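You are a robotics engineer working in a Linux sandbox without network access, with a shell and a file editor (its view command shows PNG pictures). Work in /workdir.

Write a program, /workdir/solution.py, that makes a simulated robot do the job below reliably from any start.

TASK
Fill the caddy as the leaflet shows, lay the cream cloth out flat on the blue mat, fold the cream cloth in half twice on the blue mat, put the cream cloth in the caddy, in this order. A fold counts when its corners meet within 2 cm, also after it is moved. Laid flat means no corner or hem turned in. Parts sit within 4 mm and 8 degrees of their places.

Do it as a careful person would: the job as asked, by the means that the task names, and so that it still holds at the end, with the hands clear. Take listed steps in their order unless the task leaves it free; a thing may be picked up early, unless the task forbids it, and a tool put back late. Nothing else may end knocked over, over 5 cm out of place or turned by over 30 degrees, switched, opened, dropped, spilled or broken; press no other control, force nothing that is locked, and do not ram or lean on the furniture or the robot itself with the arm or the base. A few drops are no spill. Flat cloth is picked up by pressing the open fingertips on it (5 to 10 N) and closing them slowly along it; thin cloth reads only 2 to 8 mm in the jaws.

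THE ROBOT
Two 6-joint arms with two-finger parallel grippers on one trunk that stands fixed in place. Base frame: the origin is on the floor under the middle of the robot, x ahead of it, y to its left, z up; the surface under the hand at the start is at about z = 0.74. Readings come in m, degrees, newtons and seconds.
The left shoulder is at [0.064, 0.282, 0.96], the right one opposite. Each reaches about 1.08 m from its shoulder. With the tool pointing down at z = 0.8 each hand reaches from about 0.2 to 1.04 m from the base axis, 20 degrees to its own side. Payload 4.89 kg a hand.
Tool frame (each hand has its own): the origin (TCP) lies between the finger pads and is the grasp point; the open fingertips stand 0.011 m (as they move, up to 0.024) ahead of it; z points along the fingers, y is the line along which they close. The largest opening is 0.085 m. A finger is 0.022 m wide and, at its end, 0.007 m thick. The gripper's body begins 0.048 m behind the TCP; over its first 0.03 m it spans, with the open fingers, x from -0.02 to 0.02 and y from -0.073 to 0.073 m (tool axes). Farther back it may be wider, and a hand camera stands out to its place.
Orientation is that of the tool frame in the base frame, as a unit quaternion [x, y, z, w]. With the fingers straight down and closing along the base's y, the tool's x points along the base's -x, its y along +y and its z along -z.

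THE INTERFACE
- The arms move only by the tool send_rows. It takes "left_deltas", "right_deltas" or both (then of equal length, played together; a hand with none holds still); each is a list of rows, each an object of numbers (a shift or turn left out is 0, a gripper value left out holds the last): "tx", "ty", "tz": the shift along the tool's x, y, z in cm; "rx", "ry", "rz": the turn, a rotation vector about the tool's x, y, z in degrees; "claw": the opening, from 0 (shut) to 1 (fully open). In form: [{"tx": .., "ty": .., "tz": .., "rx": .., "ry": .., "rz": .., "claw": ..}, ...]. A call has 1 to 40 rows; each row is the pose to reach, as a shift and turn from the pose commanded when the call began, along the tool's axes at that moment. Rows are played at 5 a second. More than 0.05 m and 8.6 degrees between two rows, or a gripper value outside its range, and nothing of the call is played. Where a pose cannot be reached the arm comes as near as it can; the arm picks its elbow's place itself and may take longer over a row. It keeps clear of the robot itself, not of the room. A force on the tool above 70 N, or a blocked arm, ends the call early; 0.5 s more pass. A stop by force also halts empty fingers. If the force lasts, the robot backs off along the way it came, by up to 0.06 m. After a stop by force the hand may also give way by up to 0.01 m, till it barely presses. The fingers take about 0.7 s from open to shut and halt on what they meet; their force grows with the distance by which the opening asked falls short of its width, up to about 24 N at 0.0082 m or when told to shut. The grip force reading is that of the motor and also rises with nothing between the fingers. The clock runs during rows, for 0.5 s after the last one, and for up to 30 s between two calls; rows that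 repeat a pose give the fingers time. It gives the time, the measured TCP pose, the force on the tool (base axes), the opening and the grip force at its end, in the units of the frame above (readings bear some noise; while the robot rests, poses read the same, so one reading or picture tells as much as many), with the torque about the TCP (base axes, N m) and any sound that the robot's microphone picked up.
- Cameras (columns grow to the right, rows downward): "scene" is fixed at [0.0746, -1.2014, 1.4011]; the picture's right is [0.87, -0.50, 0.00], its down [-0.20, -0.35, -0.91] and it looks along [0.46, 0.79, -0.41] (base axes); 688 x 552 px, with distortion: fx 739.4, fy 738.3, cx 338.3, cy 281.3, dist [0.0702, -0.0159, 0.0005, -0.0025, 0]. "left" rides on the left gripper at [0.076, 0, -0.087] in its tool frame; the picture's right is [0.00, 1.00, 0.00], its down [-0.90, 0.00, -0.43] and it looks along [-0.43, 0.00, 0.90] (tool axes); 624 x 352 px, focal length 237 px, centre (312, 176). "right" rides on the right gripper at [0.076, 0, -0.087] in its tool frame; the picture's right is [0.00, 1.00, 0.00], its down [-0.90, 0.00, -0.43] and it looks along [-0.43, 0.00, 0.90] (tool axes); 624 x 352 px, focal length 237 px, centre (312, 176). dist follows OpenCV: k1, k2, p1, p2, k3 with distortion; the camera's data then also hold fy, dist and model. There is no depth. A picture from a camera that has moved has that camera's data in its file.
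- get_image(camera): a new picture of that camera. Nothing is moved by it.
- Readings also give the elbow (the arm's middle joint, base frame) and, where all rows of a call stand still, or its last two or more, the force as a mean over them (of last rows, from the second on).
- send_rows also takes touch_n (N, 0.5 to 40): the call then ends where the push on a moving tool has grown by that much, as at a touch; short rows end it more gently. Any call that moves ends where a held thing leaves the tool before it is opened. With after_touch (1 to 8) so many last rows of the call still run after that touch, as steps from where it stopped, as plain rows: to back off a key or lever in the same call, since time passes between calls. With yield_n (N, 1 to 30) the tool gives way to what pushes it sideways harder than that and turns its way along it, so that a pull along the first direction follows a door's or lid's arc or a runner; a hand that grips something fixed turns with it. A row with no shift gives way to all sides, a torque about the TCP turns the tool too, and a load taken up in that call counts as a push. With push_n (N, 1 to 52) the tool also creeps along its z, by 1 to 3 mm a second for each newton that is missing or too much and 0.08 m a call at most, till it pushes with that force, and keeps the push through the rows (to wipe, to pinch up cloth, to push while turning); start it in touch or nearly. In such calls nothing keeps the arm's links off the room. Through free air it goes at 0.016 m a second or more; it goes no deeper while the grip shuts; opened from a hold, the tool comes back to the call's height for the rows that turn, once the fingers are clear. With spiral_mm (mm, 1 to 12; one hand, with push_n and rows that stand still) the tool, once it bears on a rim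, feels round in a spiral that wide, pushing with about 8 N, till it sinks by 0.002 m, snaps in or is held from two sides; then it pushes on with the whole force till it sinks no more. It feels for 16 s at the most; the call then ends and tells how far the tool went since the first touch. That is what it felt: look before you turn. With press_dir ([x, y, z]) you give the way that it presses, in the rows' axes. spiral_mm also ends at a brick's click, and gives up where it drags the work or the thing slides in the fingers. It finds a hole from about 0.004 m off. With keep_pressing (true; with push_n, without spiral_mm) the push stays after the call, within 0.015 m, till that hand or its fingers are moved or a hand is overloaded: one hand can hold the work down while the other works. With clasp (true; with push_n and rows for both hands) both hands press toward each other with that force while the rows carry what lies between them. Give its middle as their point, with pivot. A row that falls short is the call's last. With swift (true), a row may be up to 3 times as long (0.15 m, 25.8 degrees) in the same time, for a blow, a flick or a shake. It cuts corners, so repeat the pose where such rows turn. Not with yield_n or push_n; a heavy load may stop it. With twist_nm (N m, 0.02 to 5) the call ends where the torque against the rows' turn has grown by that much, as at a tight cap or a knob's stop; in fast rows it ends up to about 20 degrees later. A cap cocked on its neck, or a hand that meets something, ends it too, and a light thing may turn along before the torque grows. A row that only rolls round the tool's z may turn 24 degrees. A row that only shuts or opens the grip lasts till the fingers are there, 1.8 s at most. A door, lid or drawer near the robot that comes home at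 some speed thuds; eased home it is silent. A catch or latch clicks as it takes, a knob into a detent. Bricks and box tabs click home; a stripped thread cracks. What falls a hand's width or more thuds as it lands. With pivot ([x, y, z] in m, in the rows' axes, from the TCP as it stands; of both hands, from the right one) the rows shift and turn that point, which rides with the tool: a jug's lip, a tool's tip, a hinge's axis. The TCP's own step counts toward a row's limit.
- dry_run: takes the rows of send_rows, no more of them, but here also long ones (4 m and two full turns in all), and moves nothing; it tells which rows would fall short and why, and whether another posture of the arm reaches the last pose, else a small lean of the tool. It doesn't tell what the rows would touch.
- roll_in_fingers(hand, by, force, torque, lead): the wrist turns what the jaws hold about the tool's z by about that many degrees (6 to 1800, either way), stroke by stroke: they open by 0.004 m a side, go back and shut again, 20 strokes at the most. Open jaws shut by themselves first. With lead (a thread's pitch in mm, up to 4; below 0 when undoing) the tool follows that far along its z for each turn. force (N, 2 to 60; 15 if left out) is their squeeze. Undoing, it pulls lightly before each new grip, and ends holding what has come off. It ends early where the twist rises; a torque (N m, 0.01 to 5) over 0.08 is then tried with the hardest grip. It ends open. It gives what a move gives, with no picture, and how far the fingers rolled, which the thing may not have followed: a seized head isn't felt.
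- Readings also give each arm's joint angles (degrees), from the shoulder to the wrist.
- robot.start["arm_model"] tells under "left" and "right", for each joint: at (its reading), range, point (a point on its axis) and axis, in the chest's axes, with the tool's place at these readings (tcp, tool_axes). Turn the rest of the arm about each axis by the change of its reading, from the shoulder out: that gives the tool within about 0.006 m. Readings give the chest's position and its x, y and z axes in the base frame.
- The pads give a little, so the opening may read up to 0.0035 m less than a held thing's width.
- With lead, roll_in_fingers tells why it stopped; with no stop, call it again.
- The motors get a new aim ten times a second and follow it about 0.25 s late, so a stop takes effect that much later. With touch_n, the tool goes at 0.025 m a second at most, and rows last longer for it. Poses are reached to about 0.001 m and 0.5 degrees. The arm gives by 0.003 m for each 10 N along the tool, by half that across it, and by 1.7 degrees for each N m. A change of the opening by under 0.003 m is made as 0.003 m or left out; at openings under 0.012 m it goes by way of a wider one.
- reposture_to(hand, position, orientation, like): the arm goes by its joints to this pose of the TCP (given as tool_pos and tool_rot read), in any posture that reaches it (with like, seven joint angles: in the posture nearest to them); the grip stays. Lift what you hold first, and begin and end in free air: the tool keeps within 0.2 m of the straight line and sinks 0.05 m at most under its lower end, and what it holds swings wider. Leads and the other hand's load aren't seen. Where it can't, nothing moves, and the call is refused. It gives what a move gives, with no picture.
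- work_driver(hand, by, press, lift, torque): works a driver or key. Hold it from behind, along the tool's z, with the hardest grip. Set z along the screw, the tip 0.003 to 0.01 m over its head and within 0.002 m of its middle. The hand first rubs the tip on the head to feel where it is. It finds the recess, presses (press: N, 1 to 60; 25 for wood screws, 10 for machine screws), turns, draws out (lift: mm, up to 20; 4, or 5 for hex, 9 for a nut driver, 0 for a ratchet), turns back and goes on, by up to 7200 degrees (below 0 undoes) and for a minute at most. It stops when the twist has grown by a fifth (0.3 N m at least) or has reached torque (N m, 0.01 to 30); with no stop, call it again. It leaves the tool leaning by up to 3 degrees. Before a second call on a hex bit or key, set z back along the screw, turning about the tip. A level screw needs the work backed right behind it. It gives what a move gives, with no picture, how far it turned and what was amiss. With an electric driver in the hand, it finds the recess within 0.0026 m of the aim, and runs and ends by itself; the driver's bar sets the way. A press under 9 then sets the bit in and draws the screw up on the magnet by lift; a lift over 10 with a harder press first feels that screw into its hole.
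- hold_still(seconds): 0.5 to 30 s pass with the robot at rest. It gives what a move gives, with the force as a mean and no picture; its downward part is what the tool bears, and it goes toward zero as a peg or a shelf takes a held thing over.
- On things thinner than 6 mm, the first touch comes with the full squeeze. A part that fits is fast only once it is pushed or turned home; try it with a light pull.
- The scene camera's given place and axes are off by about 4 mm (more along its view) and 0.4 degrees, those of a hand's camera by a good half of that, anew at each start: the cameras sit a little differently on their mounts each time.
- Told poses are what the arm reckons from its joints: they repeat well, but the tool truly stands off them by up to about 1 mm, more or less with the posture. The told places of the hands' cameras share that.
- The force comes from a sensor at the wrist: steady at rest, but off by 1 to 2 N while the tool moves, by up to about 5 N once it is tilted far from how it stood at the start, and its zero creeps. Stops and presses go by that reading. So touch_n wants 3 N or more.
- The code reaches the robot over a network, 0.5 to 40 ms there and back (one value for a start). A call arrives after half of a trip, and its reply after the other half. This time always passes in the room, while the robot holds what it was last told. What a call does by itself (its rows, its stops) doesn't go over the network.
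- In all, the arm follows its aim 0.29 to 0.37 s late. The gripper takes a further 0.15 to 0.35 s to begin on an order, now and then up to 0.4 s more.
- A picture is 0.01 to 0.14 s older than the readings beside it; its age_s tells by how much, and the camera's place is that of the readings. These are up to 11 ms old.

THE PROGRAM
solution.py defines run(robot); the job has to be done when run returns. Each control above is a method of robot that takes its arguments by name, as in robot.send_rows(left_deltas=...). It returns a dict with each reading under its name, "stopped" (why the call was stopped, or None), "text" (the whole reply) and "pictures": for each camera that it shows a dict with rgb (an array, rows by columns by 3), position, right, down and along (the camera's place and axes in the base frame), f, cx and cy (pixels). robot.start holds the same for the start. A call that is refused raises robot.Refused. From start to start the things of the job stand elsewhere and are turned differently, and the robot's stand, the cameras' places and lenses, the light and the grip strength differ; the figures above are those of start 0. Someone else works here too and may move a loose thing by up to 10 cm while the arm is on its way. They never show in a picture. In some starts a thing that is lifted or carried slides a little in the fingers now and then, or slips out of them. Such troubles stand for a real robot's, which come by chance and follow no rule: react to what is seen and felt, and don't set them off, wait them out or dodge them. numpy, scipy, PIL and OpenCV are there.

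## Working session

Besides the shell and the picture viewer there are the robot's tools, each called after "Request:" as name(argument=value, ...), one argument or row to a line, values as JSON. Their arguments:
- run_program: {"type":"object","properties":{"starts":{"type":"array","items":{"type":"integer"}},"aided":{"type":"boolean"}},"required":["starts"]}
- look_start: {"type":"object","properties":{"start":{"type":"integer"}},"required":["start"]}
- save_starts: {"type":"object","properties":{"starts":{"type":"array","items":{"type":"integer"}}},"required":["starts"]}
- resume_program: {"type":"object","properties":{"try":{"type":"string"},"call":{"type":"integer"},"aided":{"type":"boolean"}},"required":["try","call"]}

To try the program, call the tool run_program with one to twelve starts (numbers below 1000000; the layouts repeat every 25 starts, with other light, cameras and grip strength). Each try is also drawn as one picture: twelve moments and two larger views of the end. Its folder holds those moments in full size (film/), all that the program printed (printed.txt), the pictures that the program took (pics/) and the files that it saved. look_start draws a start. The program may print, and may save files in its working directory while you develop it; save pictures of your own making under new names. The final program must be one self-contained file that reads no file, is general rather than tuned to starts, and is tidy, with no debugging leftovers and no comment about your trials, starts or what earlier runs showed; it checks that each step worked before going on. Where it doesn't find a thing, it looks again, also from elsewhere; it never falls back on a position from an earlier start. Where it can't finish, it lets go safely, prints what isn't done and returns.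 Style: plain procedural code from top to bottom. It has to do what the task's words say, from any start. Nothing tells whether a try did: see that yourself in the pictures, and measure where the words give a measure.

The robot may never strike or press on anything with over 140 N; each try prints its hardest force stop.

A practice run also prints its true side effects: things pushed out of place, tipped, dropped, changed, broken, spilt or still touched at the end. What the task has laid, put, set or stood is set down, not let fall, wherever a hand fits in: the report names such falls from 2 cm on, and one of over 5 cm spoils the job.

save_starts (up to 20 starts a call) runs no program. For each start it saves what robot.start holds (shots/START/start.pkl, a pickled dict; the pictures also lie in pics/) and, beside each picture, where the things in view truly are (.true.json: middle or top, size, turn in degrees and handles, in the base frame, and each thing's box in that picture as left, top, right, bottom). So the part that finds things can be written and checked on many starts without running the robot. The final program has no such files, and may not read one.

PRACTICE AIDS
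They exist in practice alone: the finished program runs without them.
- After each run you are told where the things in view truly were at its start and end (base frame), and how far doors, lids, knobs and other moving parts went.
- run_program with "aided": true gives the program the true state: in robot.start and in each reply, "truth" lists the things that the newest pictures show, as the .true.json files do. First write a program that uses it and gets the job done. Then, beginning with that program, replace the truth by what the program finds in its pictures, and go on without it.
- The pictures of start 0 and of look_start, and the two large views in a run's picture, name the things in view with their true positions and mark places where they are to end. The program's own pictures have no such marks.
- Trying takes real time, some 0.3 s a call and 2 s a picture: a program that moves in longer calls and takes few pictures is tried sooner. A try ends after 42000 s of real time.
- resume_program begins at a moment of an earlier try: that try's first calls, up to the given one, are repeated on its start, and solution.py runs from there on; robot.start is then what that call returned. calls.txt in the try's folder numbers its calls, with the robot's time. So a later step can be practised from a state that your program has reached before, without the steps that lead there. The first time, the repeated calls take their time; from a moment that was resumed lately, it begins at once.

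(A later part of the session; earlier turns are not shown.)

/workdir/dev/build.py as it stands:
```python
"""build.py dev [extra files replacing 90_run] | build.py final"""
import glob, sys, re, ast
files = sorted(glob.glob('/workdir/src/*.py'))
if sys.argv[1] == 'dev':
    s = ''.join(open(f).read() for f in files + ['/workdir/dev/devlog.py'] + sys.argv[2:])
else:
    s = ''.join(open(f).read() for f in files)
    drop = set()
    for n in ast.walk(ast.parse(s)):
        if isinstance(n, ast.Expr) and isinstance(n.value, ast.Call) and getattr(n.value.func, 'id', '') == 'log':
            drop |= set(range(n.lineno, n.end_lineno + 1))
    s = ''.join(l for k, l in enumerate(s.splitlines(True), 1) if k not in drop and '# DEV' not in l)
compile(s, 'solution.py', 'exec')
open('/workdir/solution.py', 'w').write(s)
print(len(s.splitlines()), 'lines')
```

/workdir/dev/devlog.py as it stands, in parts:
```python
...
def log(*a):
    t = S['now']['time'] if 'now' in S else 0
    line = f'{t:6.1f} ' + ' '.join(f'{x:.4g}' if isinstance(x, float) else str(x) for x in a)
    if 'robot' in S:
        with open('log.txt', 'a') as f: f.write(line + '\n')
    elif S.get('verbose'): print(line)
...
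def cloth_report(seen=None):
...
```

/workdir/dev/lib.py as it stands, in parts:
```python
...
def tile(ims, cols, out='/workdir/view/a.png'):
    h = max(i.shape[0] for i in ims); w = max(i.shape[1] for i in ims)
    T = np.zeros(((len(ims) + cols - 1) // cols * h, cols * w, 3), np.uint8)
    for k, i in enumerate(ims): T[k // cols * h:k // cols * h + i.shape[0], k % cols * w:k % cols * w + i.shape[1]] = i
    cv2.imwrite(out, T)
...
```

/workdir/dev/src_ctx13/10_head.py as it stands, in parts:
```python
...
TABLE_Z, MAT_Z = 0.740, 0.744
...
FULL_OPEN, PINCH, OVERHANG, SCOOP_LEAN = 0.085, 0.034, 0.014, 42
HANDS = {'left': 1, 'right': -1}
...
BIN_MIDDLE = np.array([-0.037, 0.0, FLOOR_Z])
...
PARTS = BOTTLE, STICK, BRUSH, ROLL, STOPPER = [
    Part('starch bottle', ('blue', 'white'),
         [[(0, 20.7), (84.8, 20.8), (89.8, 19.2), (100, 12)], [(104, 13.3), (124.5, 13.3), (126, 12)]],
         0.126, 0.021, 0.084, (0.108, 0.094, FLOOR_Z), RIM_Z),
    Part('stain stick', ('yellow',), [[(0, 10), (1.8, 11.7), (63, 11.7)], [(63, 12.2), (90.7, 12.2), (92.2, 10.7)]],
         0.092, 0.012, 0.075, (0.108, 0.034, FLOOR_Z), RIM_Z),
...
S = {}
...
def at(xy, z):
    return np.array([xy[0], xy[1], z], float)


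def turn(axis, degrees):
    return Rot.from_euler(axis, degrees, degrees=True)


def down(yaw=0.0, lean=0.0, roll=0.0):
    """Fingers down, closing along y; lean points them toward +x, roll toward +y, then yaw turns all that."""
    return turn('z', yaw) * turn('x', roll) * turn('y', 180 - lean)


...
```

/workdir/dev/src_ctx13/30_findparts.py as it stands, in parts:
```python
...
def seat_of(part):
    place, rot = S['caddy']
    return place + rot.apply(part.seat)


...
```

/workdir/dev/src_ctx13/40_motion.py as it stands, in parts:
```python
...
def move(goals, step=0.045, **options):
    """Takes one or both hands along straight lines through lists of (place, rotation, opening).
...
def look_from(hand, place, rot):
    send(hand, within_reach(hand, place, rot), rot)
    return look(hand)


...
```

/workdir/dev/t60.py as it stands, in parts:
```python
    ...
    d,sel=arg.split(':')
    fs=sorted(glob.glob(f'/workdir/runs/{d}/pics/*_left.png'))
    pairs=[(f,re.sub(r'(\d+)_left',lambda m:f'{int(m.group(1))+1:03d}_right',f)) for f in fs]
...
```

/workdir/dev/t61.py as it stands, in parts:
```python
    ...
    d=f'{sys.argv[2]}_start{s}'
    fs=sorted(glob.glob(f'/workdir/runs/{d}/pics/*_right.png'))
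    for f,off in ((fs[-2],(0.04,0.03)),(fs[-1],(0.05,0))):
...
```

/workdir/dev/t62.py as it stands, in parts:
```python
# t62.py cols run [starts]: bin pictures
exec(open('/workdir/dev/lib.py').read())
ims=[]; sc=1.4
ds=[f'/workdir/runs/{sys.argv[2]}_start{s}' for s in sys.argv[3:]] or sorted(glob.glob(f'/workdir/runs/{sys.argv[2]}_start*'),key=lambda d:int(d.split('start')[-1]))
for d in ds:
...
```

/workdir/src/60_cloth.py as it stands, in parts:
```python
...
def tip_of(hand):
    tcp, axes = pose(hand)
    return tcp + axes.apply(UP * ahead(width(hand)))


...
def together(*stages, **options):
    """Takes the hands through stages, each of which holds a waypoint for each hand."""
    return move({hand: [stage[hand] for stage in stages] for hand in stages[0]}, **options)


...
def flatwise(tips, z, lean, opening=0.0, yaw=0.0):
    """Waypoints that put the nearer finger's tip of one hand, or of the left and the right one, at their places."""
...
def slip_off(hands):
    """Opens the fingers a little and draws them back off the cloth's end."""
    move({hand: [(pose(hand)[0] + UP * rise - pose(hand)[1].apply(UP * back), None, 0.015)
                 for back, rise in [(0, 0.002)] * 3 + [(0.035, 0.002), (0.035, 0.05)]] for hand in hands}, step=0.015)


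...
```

```bash
cd /workdir && cat > dev/t63.py <<'E'
# t63.py cols run index starts...: the k-th last right picture, raw crop
exec(open('/workdir/dev/lib.py').read())
ims=[]
for s in sys.argv[4:]:
    d=f'{sys.argv[2]}_start{s}'
    ls=sorted(glob.glob(f'/workdir/runs/{d}/pics/*_left.png'))[-1]
    fs=[f for f in sorted(glob.glob(f'/workdir/runs/{d}/pics/*_right.png')) if f<ls]
    f=fs[-1]
    im=cv2.imread(f).astype(np.float32)[20:300,170:520]
    top=np.percentile(im,97); im=np.clip(im/top,0,1.1)**1.5*225
    im=cv2.resize(np.uint8(np.clip(im,0,255)),None,fx=1.6,fy=1.6,interpolation=cv2.INTER_CUBIC)
    cv2.putText(im,f'{d} {os.path.basename(f)[:3]}',(5,15),0,.5,(0,255,0)); ims.append(im)
tile(ims,int(sys.argv[1]))
E
python3 dev/t63.py 3 090 0 211 206 201 205 207 200
```

```text
(no output)
```

View /workdir/view/a.png

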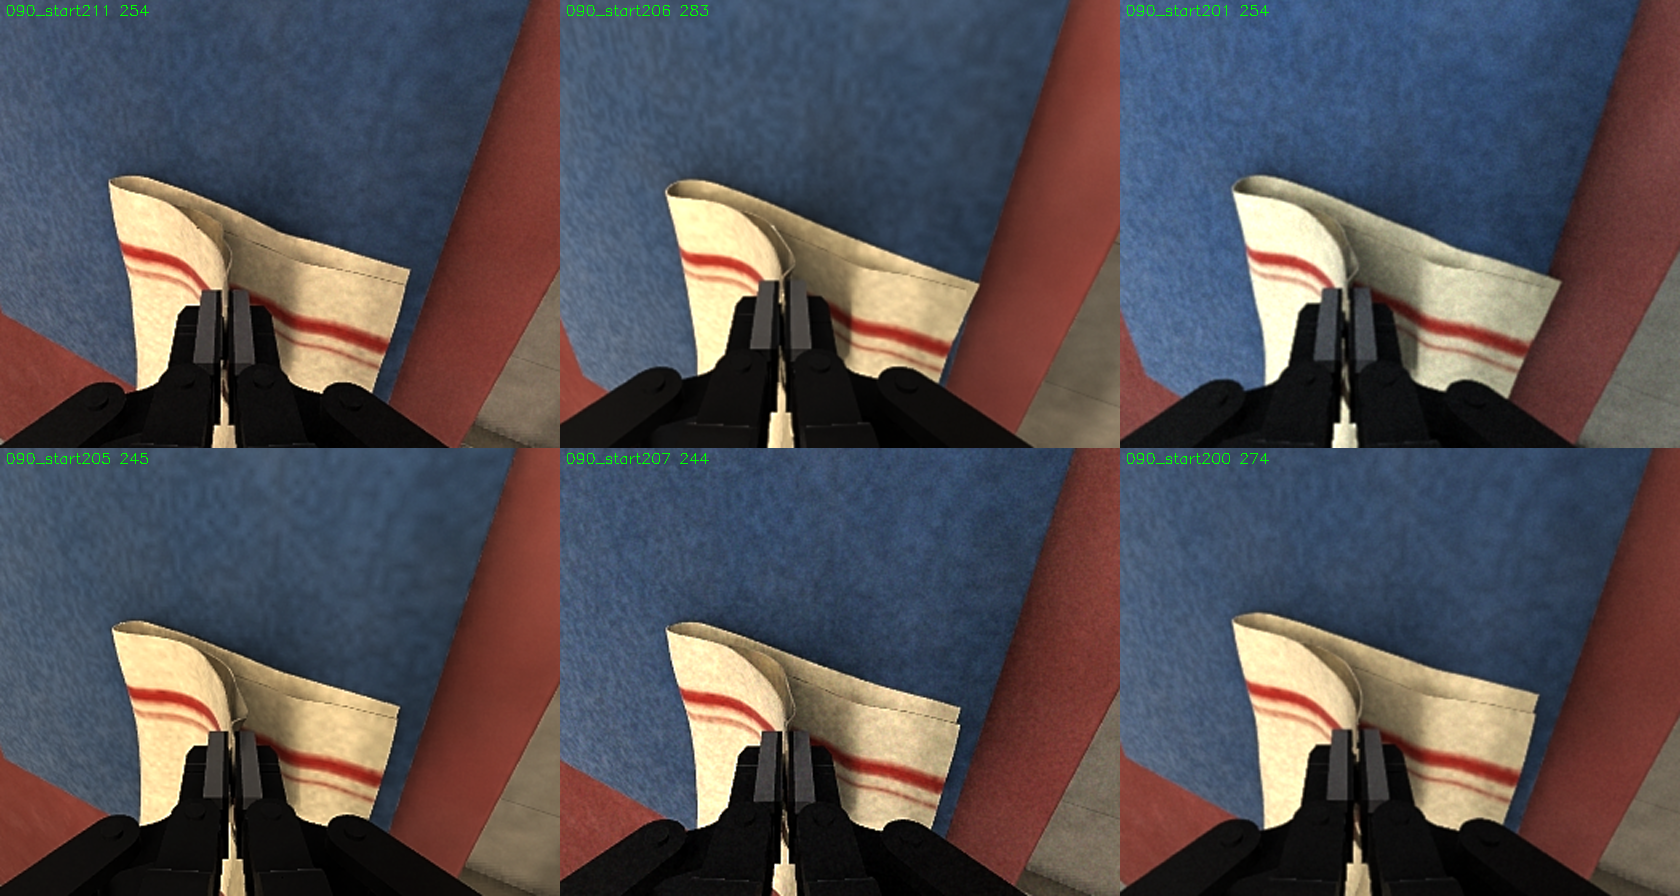

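```bash
cd /workdir && for s in 200 206 208 210; do echo == $s; grep -v -E "s (send_rows|get_image)$" runs/090_start$s/calls.txt | head; done; tail -12 runs/090_start200/calls.txt; grep -h -B6 "left the tool" runs/073_start*/log.txt | cut -c1-170 | head -70
```

```text
== 200
== 206
== 208
== 210
252 484.3 s send_rows
253 484.3 s get_image
254 490.9 s send_rows
255 492.3 s send_rows
256 495.3 s send_rows
257 496.6 s send_rows
258 500.2 s send_rows
259 507.5 s send_rows
260 510.1 s send_rows
261 513.7 s send_rows
262 513.7 s get_image
263 515.5 s send_rows
 386.0   hang [(0.0016, array(40.)), (0.0016, array(42.8))] true [[-233, -37, 14], [39, -30, 12], [39, -26, 12], [-239, -33, 9]] open 0.07 top 0.925 B-T near [-6.  4. -5.
 390.5   laid true [[-229, 18, -6], [49, 24, 2], [45, 24, 1], [-233, 15, -12]] open 0.52 top 0.764 B-T near [-4. -3. -6.] far [-4.  0.]
 399.1   cloth 0.04301 true [[-229, 18, -5], [49, 24, 2], [45, 24, 1], [-233, 14, -13]] open 0.52 top 0.757 B-T near [-4. -4. -8.] far [-4.  0.] seen-true [[19, -3], [-1,
 399.1   size [175.8101 267.7577] 0.9137
 399.1   sides [169.     258.1937 165.537  261.5808] 0.4486
 399.1 STEP second_fold
 407.2   SETTLED stopped in row 13 (left hand): the held thing left the tool; the commanded pose is now the measured one [(0.0064, array(0.1)), (0.0052, array(0.))]
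--
  68.5   grip right [ 0.7743 -0.0838  0.828 ] z [ 0.  0. -1.] yaw 45 room 0.1752
  72.6    fit starch bottle 2450 0.832 [-0.0008 -0.0021  1.    ]
  72.6    fit starch bottle 1504 0.2946 [ 0.704   0.7102 -0.    ]
  72.6   close [ 0.7738 -0.0846  0.7441] shift [-0.0006 -0.0009  0.0001] axis [-0.0008 -0.0021  1.    ] | err [-0.3  0.3  0.1] tilt 0
  79.3   width 0.04 26.4
  79.3   carry 0.02
  82.0 TROUBLE stopped in row 10 (right hand): the held thing left the tool; the commanded pose is now the measured one [array([0.5598, 0.2758, 0.9808]), array([ 0.7856, 
--
 204.0   grip left [0.9605 0.3546 0.82  ] z [ 0.183   0.183  -0.9659] yaw 45 room 0.1029
 208.0    fit lint roll 6379 0.9352 [-0.0023 -0.002   1.    ]
 208.0    fit lint roll 4965 0.3388 [0.6909 0.723  0.0006]
 208.0   close [0.959  0.3539 0.7401] shift [-0.0016 -0.0008  0.0001] axis [-0.0023 -0.002   1.    ] | err [-1.1 -0.2  0.1] tilt 0
 213.9   width 0.0432 9.6
 217.8   carry 0.045
 219.2 TROUBLE stopped in row 5 (left hand): the held thing left the tool; the commanded pose is now the measured one [array([0.9189, 0.3131, 0.8644]), array([ 0.6008, -0
--
 225.5   grip left [0.9483 0.3553 0.82  ] z [ 0.183   0.183  -0.9659] yaw 45 room 0.1029
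 230.3    fit lint roll 6411 0.875 [-0.0012 -0.001   1.    ]
 230.3    fit lint roll 4962 0.325 [0.7116 0.7025 0.0004]
 230.3   close [0.9474 0.3544 0.7403] shift [-0.001  -0.001   0.0003] axis [-0.0012 -0.001   1.    ] | err [-0.7  0.4  0.3] tilt 0
 236.3   width 0.0442 13.3
 237.2   carry 0.045
 241.7 TROUBLE stopped in row 20 (left hand): the held thing left the tool; the commanded pose is now the measured one [array([ 0.7744, -0.0836,  0.8533]), array([ 0.5999
--
 369.0   hang [(0.0019, array(35.5)), (0.0019, array(35.9))] true [[-233, -32, 12], [42, -27, 12], [39, -25, 10], [-242, -29, 8]] open 0.07 top 0.924 B-T near [-9.  3. -4
 374.2   laid true [[-228, 17, -6], [51, 25, 1], [45, 24, 1], [-235, 14, -13]] open 0.52 top 0.763 B-T near [-7. -3. -7.] far [-6. -1.]
 383.3   cloth 0.043 true [[-228, 17, -6], [51, 25, 1], [45, 24, 1], [-234, 14, -13]] open 0.52 top 0.758 B-T near [-6. -3. -7.] far [-6. -1.] seen-true [[18, -1], [-1, 1
 383.3   size [177. 264.] 0.9203
 383.3   sides [168.     259.6738 164.519  262.0687] 0.4485
 383.3 STEP second_fold
 390.9   SETTLED stopped in row 13 (right hand): the held thing left the tool; the commanded pose is now the measured one [(0.0053, array(0.)), (0.0068, array(0.1))]
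```

```bash
cd /workdir && cat >> dev/devlog.py <<'E'
def from_truth(robot, mat):
    """state for resuming an unaided try"""
    S.clear()
    S.update(robot=robot, now=robot.start, mount={hand: np.zeros(6) for hand in HANDS}, parts={}, filled=5, done=3)
    S['mat'] = at(mat, MAT_Z); S['edge'] = mat[0] - 0.215
    S['caddy'] = at(S['mat'][:2] + (-0.015, -0.37), TABLE_Z), Rot.identity()
    S['parts'].update({part.name: (seat_of(part), Rot.identity()) for part in PARTS})
    S['leaflet'] = at(S['mat'][:2] + (0.27, 0), TABLE_Z), Rot.identity()
def snap(name, hand='left'):
    r = S['robot'].get_image(camera=hand)
    S['truth'] = r.get('truth')
    cv2.imwrite(f'snap_{name}.png', np.asarray(r['pictures'][hand]['rgb'])[..., ::-1])
    log('snap', name, cloth_report())
E
cat > dev/s5.py <<'E'
def run(robot):
    from_truth(robot, (0.675, -0.105))
    inset = 0.025
    grip = np.array([S['edge'] + 0.001, tip_of('right')[1]])
    place, rot = S['caddy']
    goal, inward = place + rot.apply(BIN_MIDDLE + (0.08 - inset, 0, 0)), 90
    def held_at(tip, yaw):
        z = np.interp(rot.inv().apply(tip - goal)[1], (-0.045, -0.025, 0.02, 0.09, 0.17, 0.22, 0.28),
                      (0.753, 0.762, 0.78, 0.8, 0.8, 0.775, 0.755))
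        return flatwise({'right': tip}, z, SCOOP_LEAN - yaw / 10, 0, yaw)
    pivot = np.array([0.085, 0.1 - inset, 0])
    k = 0
    snap(f'{k:02d}', 'scene'); snap(f'r{k:02d}', 'right')
    for yaws in ((0, 10, 20, 30), (40, 50), (60, 70)):
        together(*[held_at(at(grip, 0) + pivot - turn('z', yaw).apply(pivot) - (0, yaw * 0.0005, 0), yaw) for yaw in yaws], step=0.015)
        k += 1
        move({'left': [(at((0.52, tip_of('right')[1] + 0.33), 0.93), down(-90, 10), FULL_OPEN)]})
        snap(f'l{k:02d}')
    before = rot.inv().apply(tip_of('right') - goal)[1] - 0.02
    for x, y, yaw in ((-0.06, 0.28, -20), (-0.05, 0.22, -20), (-0.045, 0.17, -20), (-0.04, 0.13, -18), (-0.035, 0.09, -15), (-0.025, 0.055, -10), (-0.015, 0.02, -5), (0, -0.025, 0), (0, -0.045, 0)):
        if y < before:
            together(held_at(goal + rot.apply((x, y, 0)), inward + yaw), step=0.015)
            k += 1
            snap(f'{k:02d}', 'scene')
    slip_off(['right'])
    pic = look_from('right', place + rot.apply(BIN_MIDDLE + (0.02, 0, 0.17)), down(0, -20))
    log('  END', cloth_report())
E
python3 dev/build.py dev dev/s5.py
```

```text
1658 lines
```

Request:
resume_program(
  try="090_start200",
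  call=257,
  aided=true,
)

```text
start 200: the program ran to its end; ended at 526 s after 32 calls; force stops 0; side effects: none; picture: runs/091_start200/film.png
truly, at the start (base frame, m): blue starch bottle middle [0.763, 0.145, 0.803], turned -95.0 degrees; yellow stain stick middle [0.696, 0.334, 0.787], turned -57.0 degrees; round clothes brush middle [0.938, 0.296, 0.793], turned -40.0 degrees; green lint roll middle [0.872, 0.211, 0.79], turned 38.0 degrees; orange stopper middle [0.758, 0.224, 0.752], turned -1.0 degrees; cream cloth middle [0.574, 0.237, 0.74], its own corners [[0.449, 0.427, 0.741], [0.446, 0.09, 0.697], [0.691, 0.053, 0.745], [0.725, 0.392, 0.741]], 99% lying open; blue mat top [0.675, -0.105, 0.744], turned -90.0 degrees; caddy top [0.623, -0.475, 0.744], turned -90.0 degrees; caddy middle [0.66, -0.475, 0.772], turned -90.0 degrees
truly, at the end (base frame, m): blue starch bottle middle [0.768, -0.381, 0.808], turned -15.0 degrees; yellow stain stick middle [0.767, -0.441, 0.791], turned -12.0 degrees; round clothes brush middle [0.768, -0.502, 0.798], turned 6.0 degrees; green lint roll middle [0.771, -0.566, 0.795], turned 91.0 degrees; orange stopper middle [0.771, -0.566, 0.843], turned 51.0 degrees; cream cloth middle [0.632, -0.472, 0.754], its own corners [[0.689, -0.564, 0.746], [0.69, -0.557, 0.748], [0.696, -0.551, 0.746], [0.677, -0.562, 0.748]], 22% lying open; blue mat top [0.675, -0.105, 0.744], turned -90.0 degrees; caddy top [0.623, -0.475, 0.744], turned -90.0 degrees; caddy middle [0.66, -0.475, 0.772], turned -90.0 degrees
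```

```bash
cd /workdir; cut -c1-160 runs/091_start200/log.txt; python3 - <<'E'
exec(open('/workdir/dev/lib.py').read())
d='/workdir/runs/091_start200/'
ims=[]
for f in sorted(glob.glob(d+'snap_[lr]*.png')):
    im=cv2.imread(f)[0:300,110:560]; cv2.putText(im,os.path.basename(f),(5,15),0,.5,(0,255,0)); ims.append(im)
for f in sorted(glob.glob(d+'snap_[0-9]*.png'))[1:]:
    im=cv2.resize(cv2.imread(f)[270:470,330:630],(450,300),interpolation=cv2.INTER_CUBIC); cv2.putText(im,os.path.basename(f),(5,15),0,.5,(0,255,0)); ims.append(im)
tile(ims,4)
E
```

```text
 496.6 snap 00 at [-230, 26, 26] [[-2, -1, 3], [3, -3, -5], [1, 8, -3], [-3, -3, 3]] top 0.775 SPREAD 13
 496.6 snap r00 at [-230, 26, 26] [[-2, -1, 3], [3, -3, -5], [1, 8, -3], [-3, -3, 3]] top 0.775 SPREAD 13
 501.7 snap l01 at [-171, -28, 31] [[-1, -2, 4], [4, -2, -6], [-3, 8, -3], [-1, -5, 4]] top 0.78 SPREAD 14
 504.2 snap l02 at [-122, -44, 34] [[-1, -1, 4], [5, 0, -6], [-5, 6, -3], [1, -4, 4]] top 0.783 SPREAD 14
 506.6 snap l03 at [-75, -42, 34] [[0, -2, 4], [4, 1, -6], [-6, 4, -2], [2, -3, 4]] top 0.783 SPREAD 12
 508.4 snap 04 at [-44, -112, 34] [[0, -1, 4], [5, 1, -6], [-6, 4, -2], [2, -3, 5]] top 0.784 SPREAD 13
 510.1 snap 05 at [-34, -172, 56] [[0, -1, 4], [5, 1, -6], [-6, 4, -3], [2, -3, 4]] top 0.805 SPREAD 13
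 511.6 snap 06 at [-29, -223, 79] [[-1, -1, 4], [4, 1, -5], [-6, 4, -2], [2, -3, 4]] top 0.828 SPREAD 12
 512.9 snap 07 at [-24, -263, 79] [[0, -1, 4], [5, 1, -5], [-6, 4, -2], [2, -3, 4]] top 0.828 SPREAD 12
 514.2 snap 08 at [-18, -301, 80] [[0, -1, 4], [5, 2, -6], [-6, 4, -2], [2, -3, 4]] top 0.829 SPREAD 12
 515.4 snap 09 at [-6, -335, 69] [[0, -1, 4], [5, 2, -6], [-6, 3, -2], [2, -3, 4]] top 0.818 SPREAD 12
 516.7 snap 10 at [6, -368, 60] [[0, -1, 4], [4, 2, -5], [-7, 2, -2], [2, -2, 4]] top 0.809 SPREAD 12
 518.2 snap 11 at [23, -411, 43] [[0, -1, 3], [4, 2, -6], [-7, 1, -3], [2, -3, 4]] top 0.792 SPREAD 12
 519.3 snap 12 at [22, -431, 35] [[0, -1, 4], [4, 3, -6], [-7, 1, -3], [2, -2, 4]] top 0.784 SPREAD 12
 525.6   END at [13, -454, 3] [[2, 1, 1], [8, 7, -1], [-11, -4, 1], [1, -5, -1]] top 0.78 SPREAD 22
```

View /workdir/view/a.png

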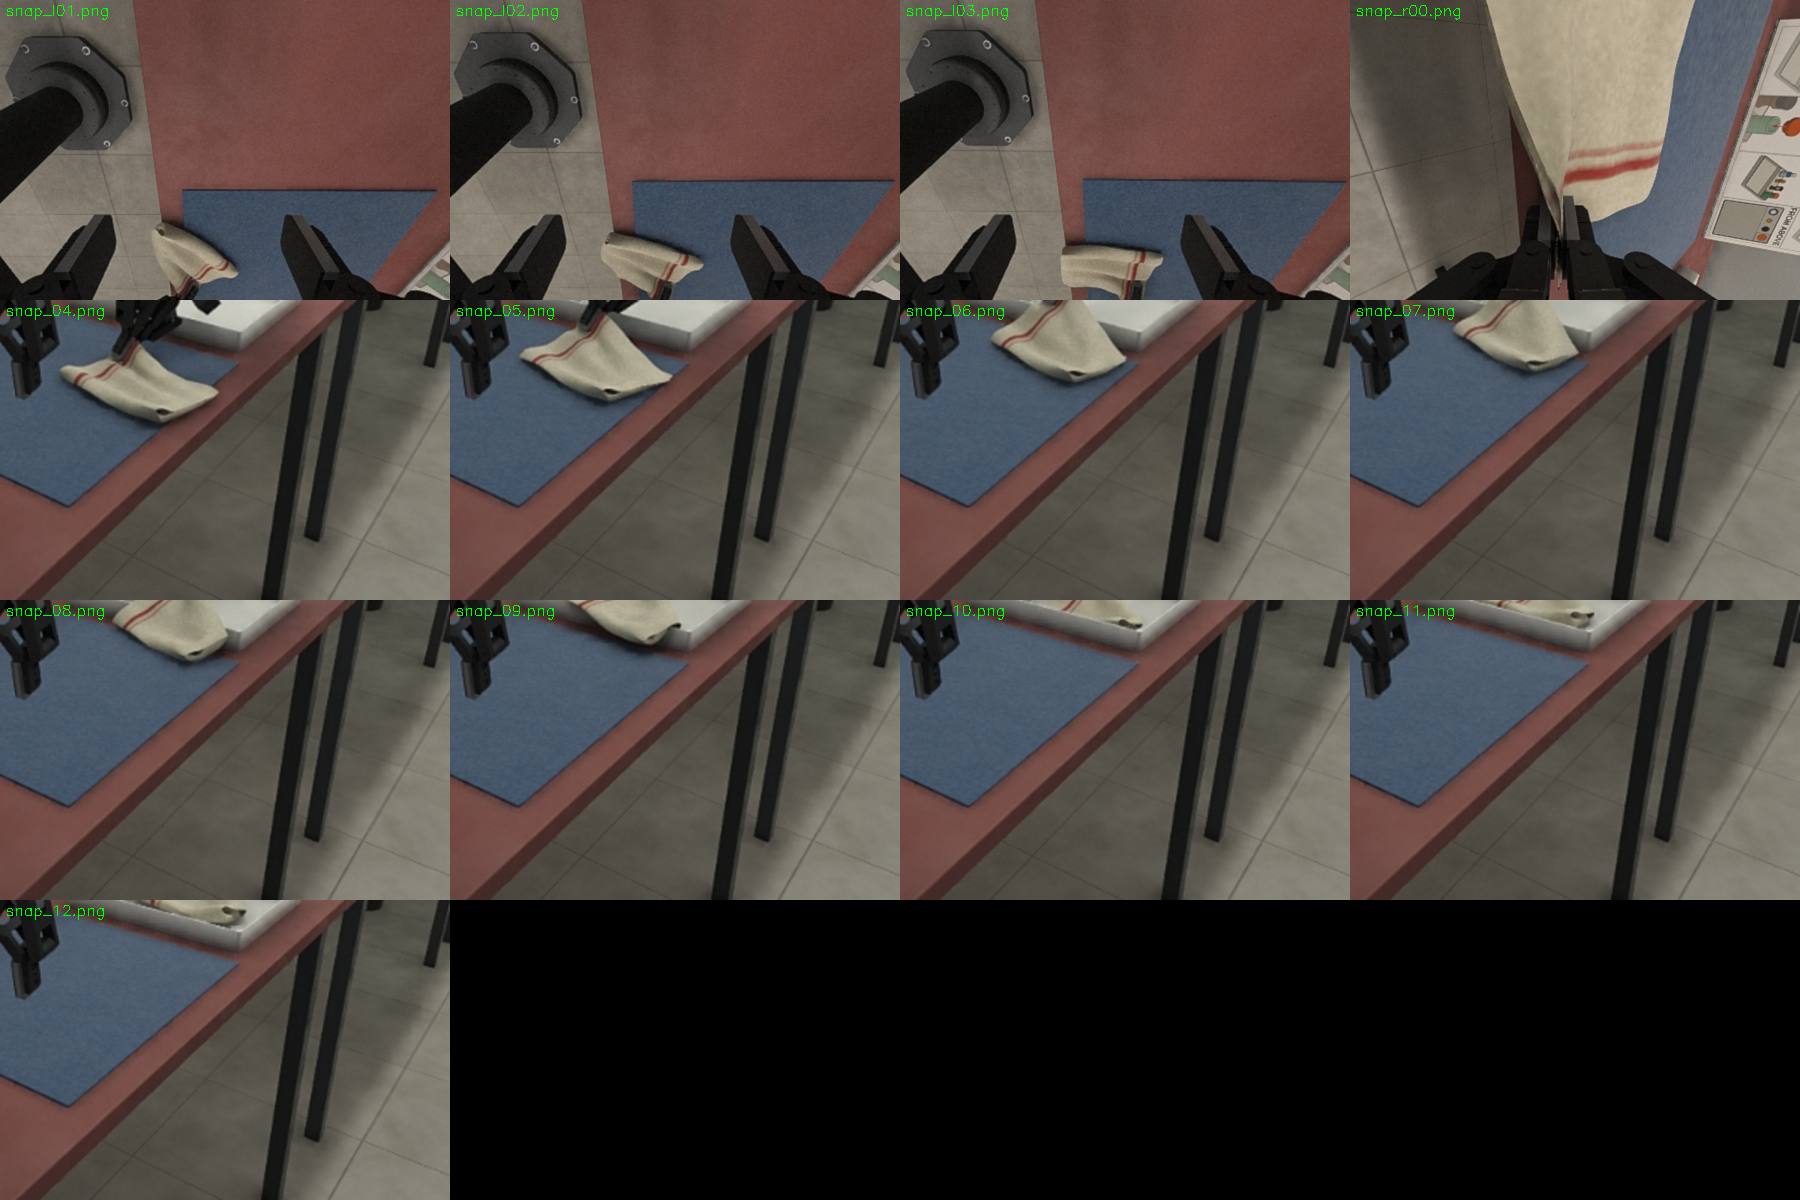

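```bash
cd /workdir && cat > dev/s5.py <<'E'
def run(robot):
    from_truth(robot, MAT)
    inset = 0.025
    grip = np.array([S['edge'] + 0.001, tip_of('right')[1]])
    place, rot = S['caddy']
    goal, inward = place + rot.apply(BIN_MIDDLE + (0.08 - inset, 0, 0)), 90
    pivot = np.array([0.085, 0.1 - inset, 0])
    k = 0
    together(*[flatwise({'right': at(grip, 0) + pivot - turn('z', yaw).apply(pivot) - (0, yaw * 0.0005, 0)}, 0.755, SCOOP_LEAN - yaw / 10, 0, yaw) for yaw in range(0, 71, 10)], step=0.015)
    before = rot.inv().apply(tip_of('right') - goal)[1] - 0.02
    for x, y, z, yaw, lean in WAY:
        if y < before:
            together(flatwise({'right': goal + rot.apply((x, y, 0))}, z, lean, 0, inward + yaw), step=0.015)
            k += 1
            if y < 0.15: snap(f'{k:02d}', 'scene')
    slip_off(['right'])
    pic = look_from('right', place + rot.apply(BIN_MIDDLE + (0.02, 0, 0.17)), down(0, -20))
    snap('r', 'right')
    log('  END', cloth_report())
E
cat > dev/v.py <<'E'
MAT = (0.675, -0.105)
WAY = ((-0.06, 0.28, 0.755, -20, 35), (-0.05, 0.22, 0.8, -20, 30), (-0.045, 0.17, 0.86, -20, 20), (-0.045, 0.13, 0.88, -20, 15), (-0.04, 0.09, 0.88, -20, 15),
       (-0.035, 0.055, 0.86, -15, 20), (-0.015, 0.02, 0.81, -5, 28), (0, -0.025, 0.765, 0, 33), (0, -0.045, 0.753, 0, 33))
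E
cat > dev/t64.py <<'E'
exec(open('/workdir/dev/lib.py').read())
ims=[]
for r in sys.argv[1:]:
    d=glob.glob(f'/workdir/runs/{r}_start*/')[0]
    for f in sorted(glob.glob(d+'snap_[0-9]*.png')):
        im=cv2.resize(cv2.imread(f)[190:360,370:600],(345,255),interpolation=cv2.INTER_CUBIC); cv2.putText(im,r+os.path.basename(f),(5,15),0,.5,(0,255,0)); ims.append(im)
    ims.append(cv2.imread(d+'snap_r.png')[30:285,140:485])
    os.system(f'cut -c1-130 {d}log.txt | tail -3')
tile(ims,4)
E
python3 dev/build.py dev dev/s5.py dev/v.py
```

```text
1653 lines
```

Request:
resume_program(
  try="090_start200",
  call=257,
  aided=true,
)

```text
start 200: the program ran to its end; ended at 520 s after 20 calls; force stops 0; side effects: none; picture: runs/092_start200/film.png
truly, at the start (base frame, m): blue starch bottle middle [0.763, 0.145, 0.803], turned -95.0 degrees; yellow stain stick middle [0.696, 0.334, 0.787], turned -57.0 degrees; round clothes brush middle [0.938, 0.296, 0.793], turned -40.0 degrees; green lint roll middle [0.872, 0.211, 0.79], turned 38.0 degrees; orange stopper middle [0.758, 0.224, 0.752], turned -1.0 degrees; cream cloth middle [0.574, 0.237, 0.74], its own corners [[0.449, 0.427, 0.741], [0.446, 0.09, 0.697], [0.691, 0.053, 0.745], [0.725, 0.392, 0.741]], 99% lying open; blue mat top [0.675, -0.105, 0.744], turned -90.0 degrees; caddy top [0.623, -0.475, 0.744], turned -90.0 degrees; caddy middle [0.66, -0.475, 0.772], turned -90.0 degrees
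truly, at the end (base frame, m): blue starch bottle middle [0.768, -0.381, 0.808], turned -15.0 degrees; yellow stain stick middle [0.767, -0.441, 0.791], turned -12.0 degrees; round clothes brush middle [0.768, -0.502, 0.798], turned 6.0 degrees; green lint roll middle [0.771, -0.566, 0.795], turned 91.0 degrees; orange stopper middle [0.771, -0.566, 0.843], turned 51.0 degrees; cream cloth middle [0.629, -0.475, 0.754], its own corners [[0.692, -0.563, 0.746], [0.693, -0.555, 0.748], [0.698, -0.549, 0.746], [0.678, -0.562, 0.748]], 22% lying open; blue mat top [0.675, -0.105, 0.744], turned -90.0 degrees; caddy top [0.623, -0.475, 0.744], turned -90.0 degrees; caddy middle [0.66, -0.475, 0.772], turned -90.0 degrees
```

```bash
cd /workdir && python3 dev/t64.py 092
```

```text
 514.0 snap 09 at [22, -431, 34] [[0, -1, 4], [4, 3, -7], [-6, 2, -2], [3, -2, 4]] top 0.783 SPREAD 12
 520.1 snap r at [15, -452, 3] [[3, 2, 1], [8, 8, -1], [-12, -5, 1], [2, -6, -1]] top 0.772 SPREAD 24
 520.1   END at [15, -452, 3] [[3, 2, 1], [8, 8, -1], [-12, -5, 1], [2, -6, -1]] top 0.772 SPREAD 24
```

View /workdir/view/a.png

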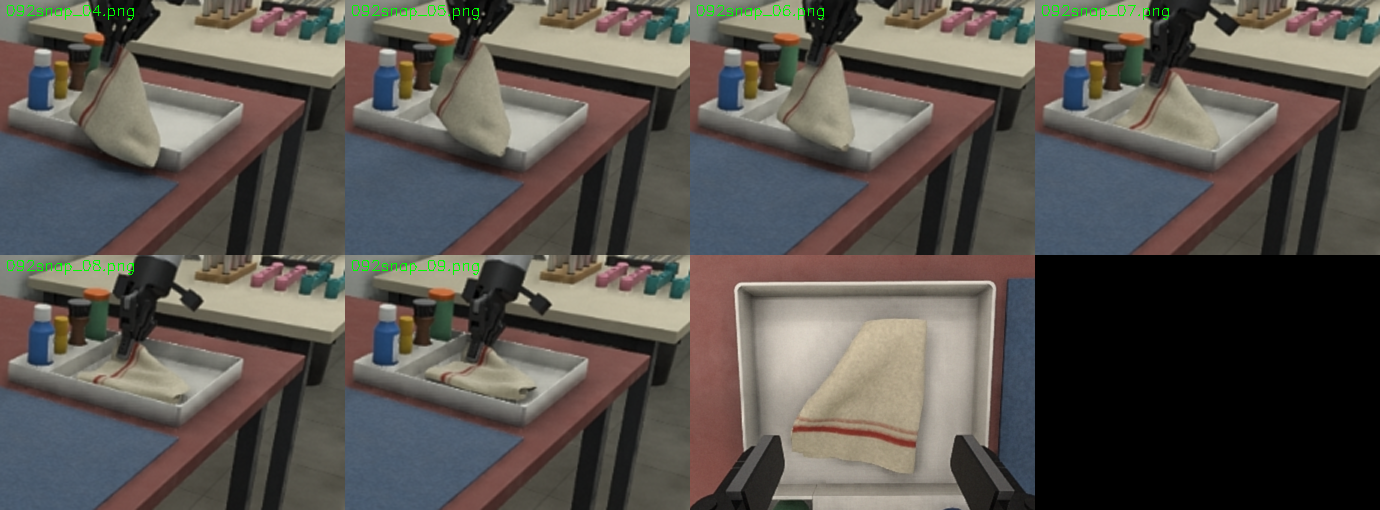

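```bash
cd /workdir && sed -i 's/range(0, 71, 10)/range(0, SWING + 1, 10)/' dev/s5.py && cat > dev/v.py <<'E'
MAT = (0.675, -0.105)
SWING = 40
WAY = ((-0.075, 0.28, 0.755, -50, 38), (-0.075, 0.22, 0.775, -50, 38), (-0.075, 0.17, 0.795, -50, 38), (-0.075, 0.13, 0.795, -50, 38), (-0.075, 0.09, 0.795, -50, 38),
       (-0.075, 0.04, 0.785, -50, 36), (-0.078, -0.01, 0.775, -55, 35), (-0.082, -0.05, 0.762, -70, 33), (-0.082, -0.08, 0.753, -80, 33))
E
python3 dev/build.py dev dev/s5.py dev/v.py
```

```text
1654 lines
```

Request:
resume_program(
  try="090_start200",
  call=257,
  aided=true,
)

```text
start 200: the program ran to its end; ended at 520 s after 20 calls; force stops 0; side effects: none; picture: runs/093_start200/film.png
truly, at the start (base frame, m): blue starch bottle middle [0.763, 0.145, 0.803], turned -95.0 degrees; yellow stain stick middle [0.696, 0.334, 0.787], turned -57.0 degrees; round clothes brush middle [0.938, 0.296, 0.793], turned -40.0 degrees; green lint roll middle [0.872, 0.211, 0.79], turned 38.0 degrees; orange stopper middle [0.758, 0.224, 0.752], turned -1.0 degrees; cream cloth middle [0.574, 0.237, 0.74], its own corners [[0.449, 0.427, 0.741], [0.446, 0.09, 0.697], [0.691, 0.053, 0.745], [0.725, 0.392, 0.741]], 99% lying open; blue mat top [0.675, -0.105, 0.744], turned -90.0 degrees; caddy top [0.623, -0.475, 0.744], turned -90.0 degrees; caddy middle [0.66, -0.475, 0.772], turned -90.0 degrees
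truly, at the end (base frame, m): blue starch bottle middle [0.768, -0.381, 0.808], turned -15.0 degrees; yellow stain stick middle [0.767, -0.441, 0.791], turned -12.0 degrees; round clothes brush middle [0.768, -0.502, 0.798], turned 6.0 degrees; green lint roll middle [0.771, -0.566, 0.795], turned 91.0 degrees; orange stopper middle [0.771, -0.566, 0.843], turned 51.0 degrees; cream cloth middle [0.6, -0.488, 0.752], its own corners [[0.565, -0.588, 0.753], [0.573, -0.586, 0.751], [0.574, -0.584, 0.747], [0.562, -0.575, 0.752]], 24% lying open; blue mat top [0.675, -0.105, 0.744], turned -90.0 degrees; caddy top [0.623, -0.475, 0.744], turned -90.0 degrees; caddy middle [0.66, -0.475, 0.772], turned -90.0 degrees
```

```bash
cd /workdir && python3 dev/t64.py 093
```

```text
 512.1 snap 09 at [-91, -471, 34] [[-2, -1, 4], [3, -2, -7], [-1, 7, -2], [-2, -4, 4]] top 0.787 SPREAD 13
 519.9 snap r at [-107, -478, 7] [[4, -3, 0], [5, -1, -4], [-6, 8, 1], [-4, -5, 2]] top 0.777 SPREAD 16
 519.9   END at [-107, -478, 7] [[4, -3, 0], [5, -1, -4], [-6, 8, 1], [-4, -5, 2]] top 0.777 SPREAD 16
```

View /workdir/view/a.png

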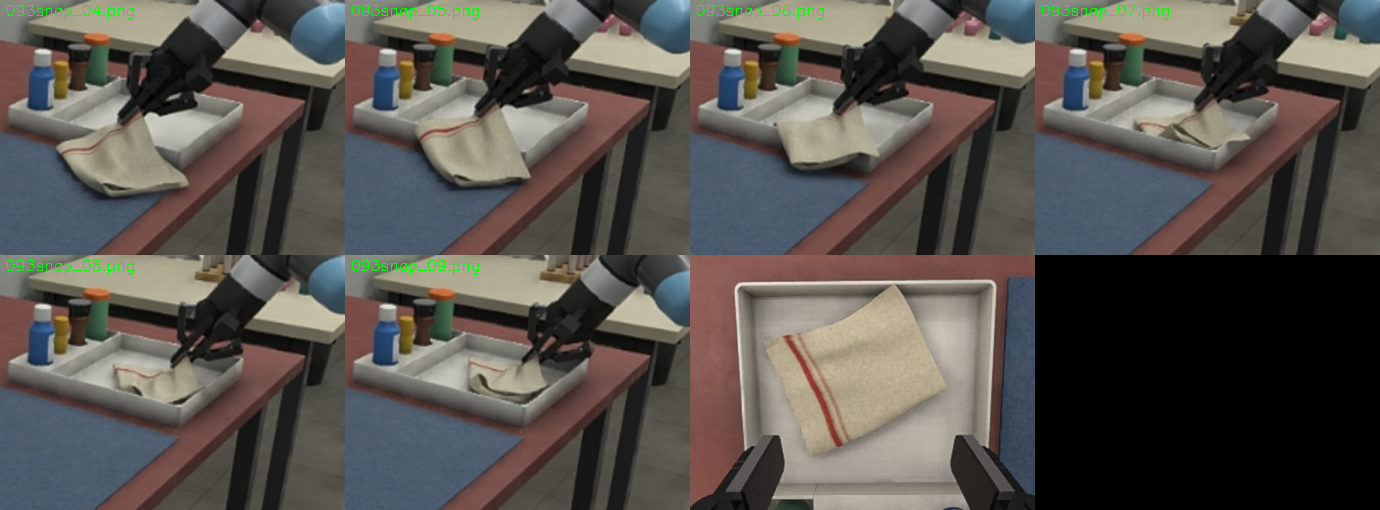

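```bash
cd /workdir && cat > dev/v.py <<'E'
MAT = (0.675, -0.105)
SWING = 40
WAY = ((-0.06, 0.28, 0.755, -50, 38), (-0.055, 0.22, 0.775, -50, 38), (-0.055, 0.17, 0.795, -50, 38), (-0.055, 0.13, 0.795, -50, 38), (-0.055, 0.09, 0.795, -50, 38),
       (-0.052, 0.04, 0.785, -52, 36), (-0.052, -0.01, 0.775, -62, 35), (-0.052, -0.045, 0.762, -78, 33), (-0.052, -0.07, 0.753, -85, 33))
E
python3 dev/build.py dev dev/s5.py dev/v.py
```

```text
1654 lines
```

Request:
resume_program(
  try="090_start200",
  call=257,
  aided=true,
)

```text
start 200: the program ran to its end; ended at 520 s after 20 calls; force stops 0; side effects: none; picture: runs/094_start200/film.png
truly, at the start (base frame, m): blue starch bottle middle [0.763, 0.145, 0.803], turned -95.0 degrees; yellow stain stick middle [0.696, 0.334, 0.787], turned -57.0 degrees; round clothes brush middle [0.938, 0.296, 0.793], turned -40.0 degrees; green lint roll middle [0.872, 0.211, 0.79], turned 38.0 degrees; orange stopper middle [0.758, 0.224, 0.752], turned -1.0 degrees; cream cloth middle [0.574, 0.237, 0.74], its own corners [[0.449, 0.427, 0.741], [0.446, 0.09, 0.697], [0.691, 0.053, 0.745], [0.725, 0.392, 0.741]], 99% lying open; blue mat top [0.675, -0.105, 0.744], turned -90.0 degrees; caddy top [0.623, -0.475, 0.744], turned -90.0 degrees; caddy middle [0.66, -0.475, 0.772], turned -90.0 degrees
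truly, at the end (base frame, m): blue starch bottle middle [0.768, -0.381, 0.808], turned -15.0 degrees; yellow stain stick middle [0.767, -0.441, 0.791], turned -12.0 degrees; round clothes brush middle [0.768, -0.502, 0.798], turned 6.0 degrees; green lint roll middle [0.771, -0.566, 0.795], turned 91.0 degrees; orange stopper middle [0.771, -0.566, 0.843], turned 51.0 degrees; cream cloth middle [0.631, -0.477, 0.752], its own corners [[0.592, -0.574, 0.75], [0.603, -0.575, 0.754], [0.603, -0.571, 0.746], [0.593, -0.563, 0.756]], 24% lying open; blue mat top [0.675, -0.105, 0.744], turned -90.0 degrees; caddy top [0.623, -0.475, 0.744], turned -90.0 degrees; caddy middle [0.66, -0.475, 0.772], turned -90.0 degrees
```

```bash
cd /workdir && python3 dev/t64.py 094
```

```text
 512.1 snap 09 at [-62, -460, 33] [[-2, -2, 4], [3, -2, -6], [0, 7, -2], [-2, -4, 5]] top 0.789 SPREAD 13
 520.0 snap r at [-77, -466, 8] [[5, -4, 2], [5, 0, -6], [-5, 8, 4], [-6, -3, -2]] top 0.776 SPREAD 16
 520.0   END at [-77, -466, 8] [[5, -4, 2], [5, 0, -6], [-5, 8, 4], [-6, -3, -2]] top 0.776 SPREAD 16
```

View /workdir/view/a.png

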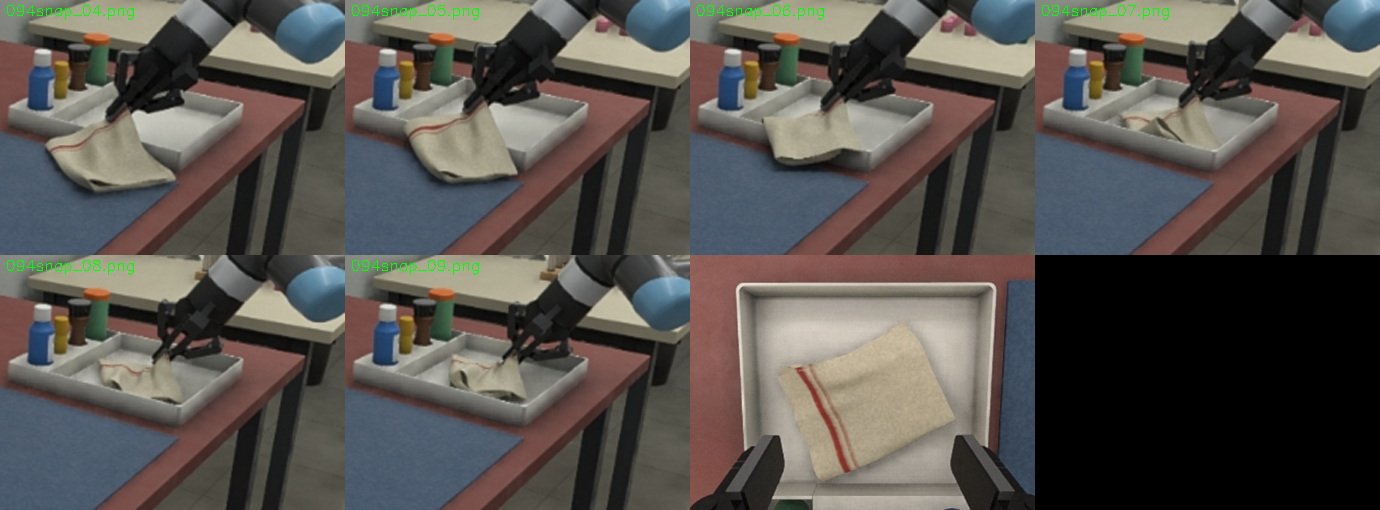

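```bash
cd /workdir && cat > dev/v.py <<'E'
MAT = (0.675, -0.105)
SWING = 40
WAY = ((-0.06, 0.28, 0.755, -50, 38), (-0.055, 0.22, 0.775, -50, 38), (-0.05, 0.17, 0.795, -50, 38), (-0.045, 0.09, 0.795, -50, 38),
       (-0.045, 0.04, 0.785, -52, 36), (-0.045, -0.01, 0.772, -56, 35), (-0.05, -0.045, 0.76, -60, 35), (-0.055, -0.07, 0.753, -62, 35))
E
python3 dev/build.py dev dev/s5.py dev/v.py
```

```text
1654 lines
```

Request:
resume_program(
  try="090_start200",
  call=257,
  aided=true,
)

```text
start 200: the program ran to its end; ended at 519 s after 18 calls; force stops 0; side effects: none; picture: runs/095_start200/film.png
truly, at the start (base frame, m): blue starch bottle middle [0.763, 0.145, 0.803], turned -95.0 degrees; yellow stain stick middle [0.696, 0.334, 0.787], turned -57.0 degrees; round clothes brush middle [0.938, 0.296, 0.793], turned -40.0 degrees; green lint roll middle [0.872, 0.211, 0.79], turned 38.0 degrees; orange stopper middle [0.758, 0.224, 0.752], turned -1.0 degrees; cream cloth middle [0.574, 0.237, 0.74], its own corners [[0.449, 0.427, 0.741], [0.446, 0.09, 0.697], [0.691, 0.053, 0.745], [0.725, 0.392, 0.741]], 99% lying open; blue mat top [0.675, -0.105, 0.744], turned -90.0 degrees; caddy top [0.623, -0.475, 0.744], turned -90.0 degrees; caddy middle [0.66, -0.475, 0.772], turned -90.0 degrees
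truly, at the end (base frame, m): blue starch bottle middle [0.768, -0.381, 0.808], turned -15.0 degrees; yellow stain stick middle [0.767, -0.441, 0.791], turned -12.0 degrees; round clothes brush middle [0.768, -0.502, 0.798], turned 6.0 degrees; green lint roll middle [0.771, -0.566, 0.795], turned 91.0 degrees; orange stopper middle [0.771, -0.566, 0.843], turned 51.0 degrees; cream cloth middle [0.619, -0.476, 0.751], its own corners [[0.597, -0.58, 0.746], [0.605, -0.577, 0.749], [0.61, -0.577, 0.746], [0.593, -0.57, 0.746]], 25% lying open; blue mat top [0.675, -0.105, 0.744], turned -90.0 degrees; caddy top [0.623, -0.475, 0.744], turned -90.0 degrees; caddy middle [0.66, -0.475, 0.772], turned -90.0 degrees
```

```bash
cd /workdir && python3 dev/t64.py 095
```

```text
 511.4 snap 08 at [-56, -465, 33] [[-1, -1, 4], [4, -1, -6], [-3, 7, -2], [-1, -4, 4]] top 0.783 SPREAD 13
 518.7 snap r at [-74, -471, 3] [[4, -1, 2], [9, -1, -1], [-8, 6, -1], [-4, -4, -1]] top 0.775 SPREAD 18
 518.7   END at [-74, -471, 3] [[4, -1, 2], [9, -1, -1], [-8, 6, -1], [-4, -4, -1]] top 0.775 SPREAD 18
```

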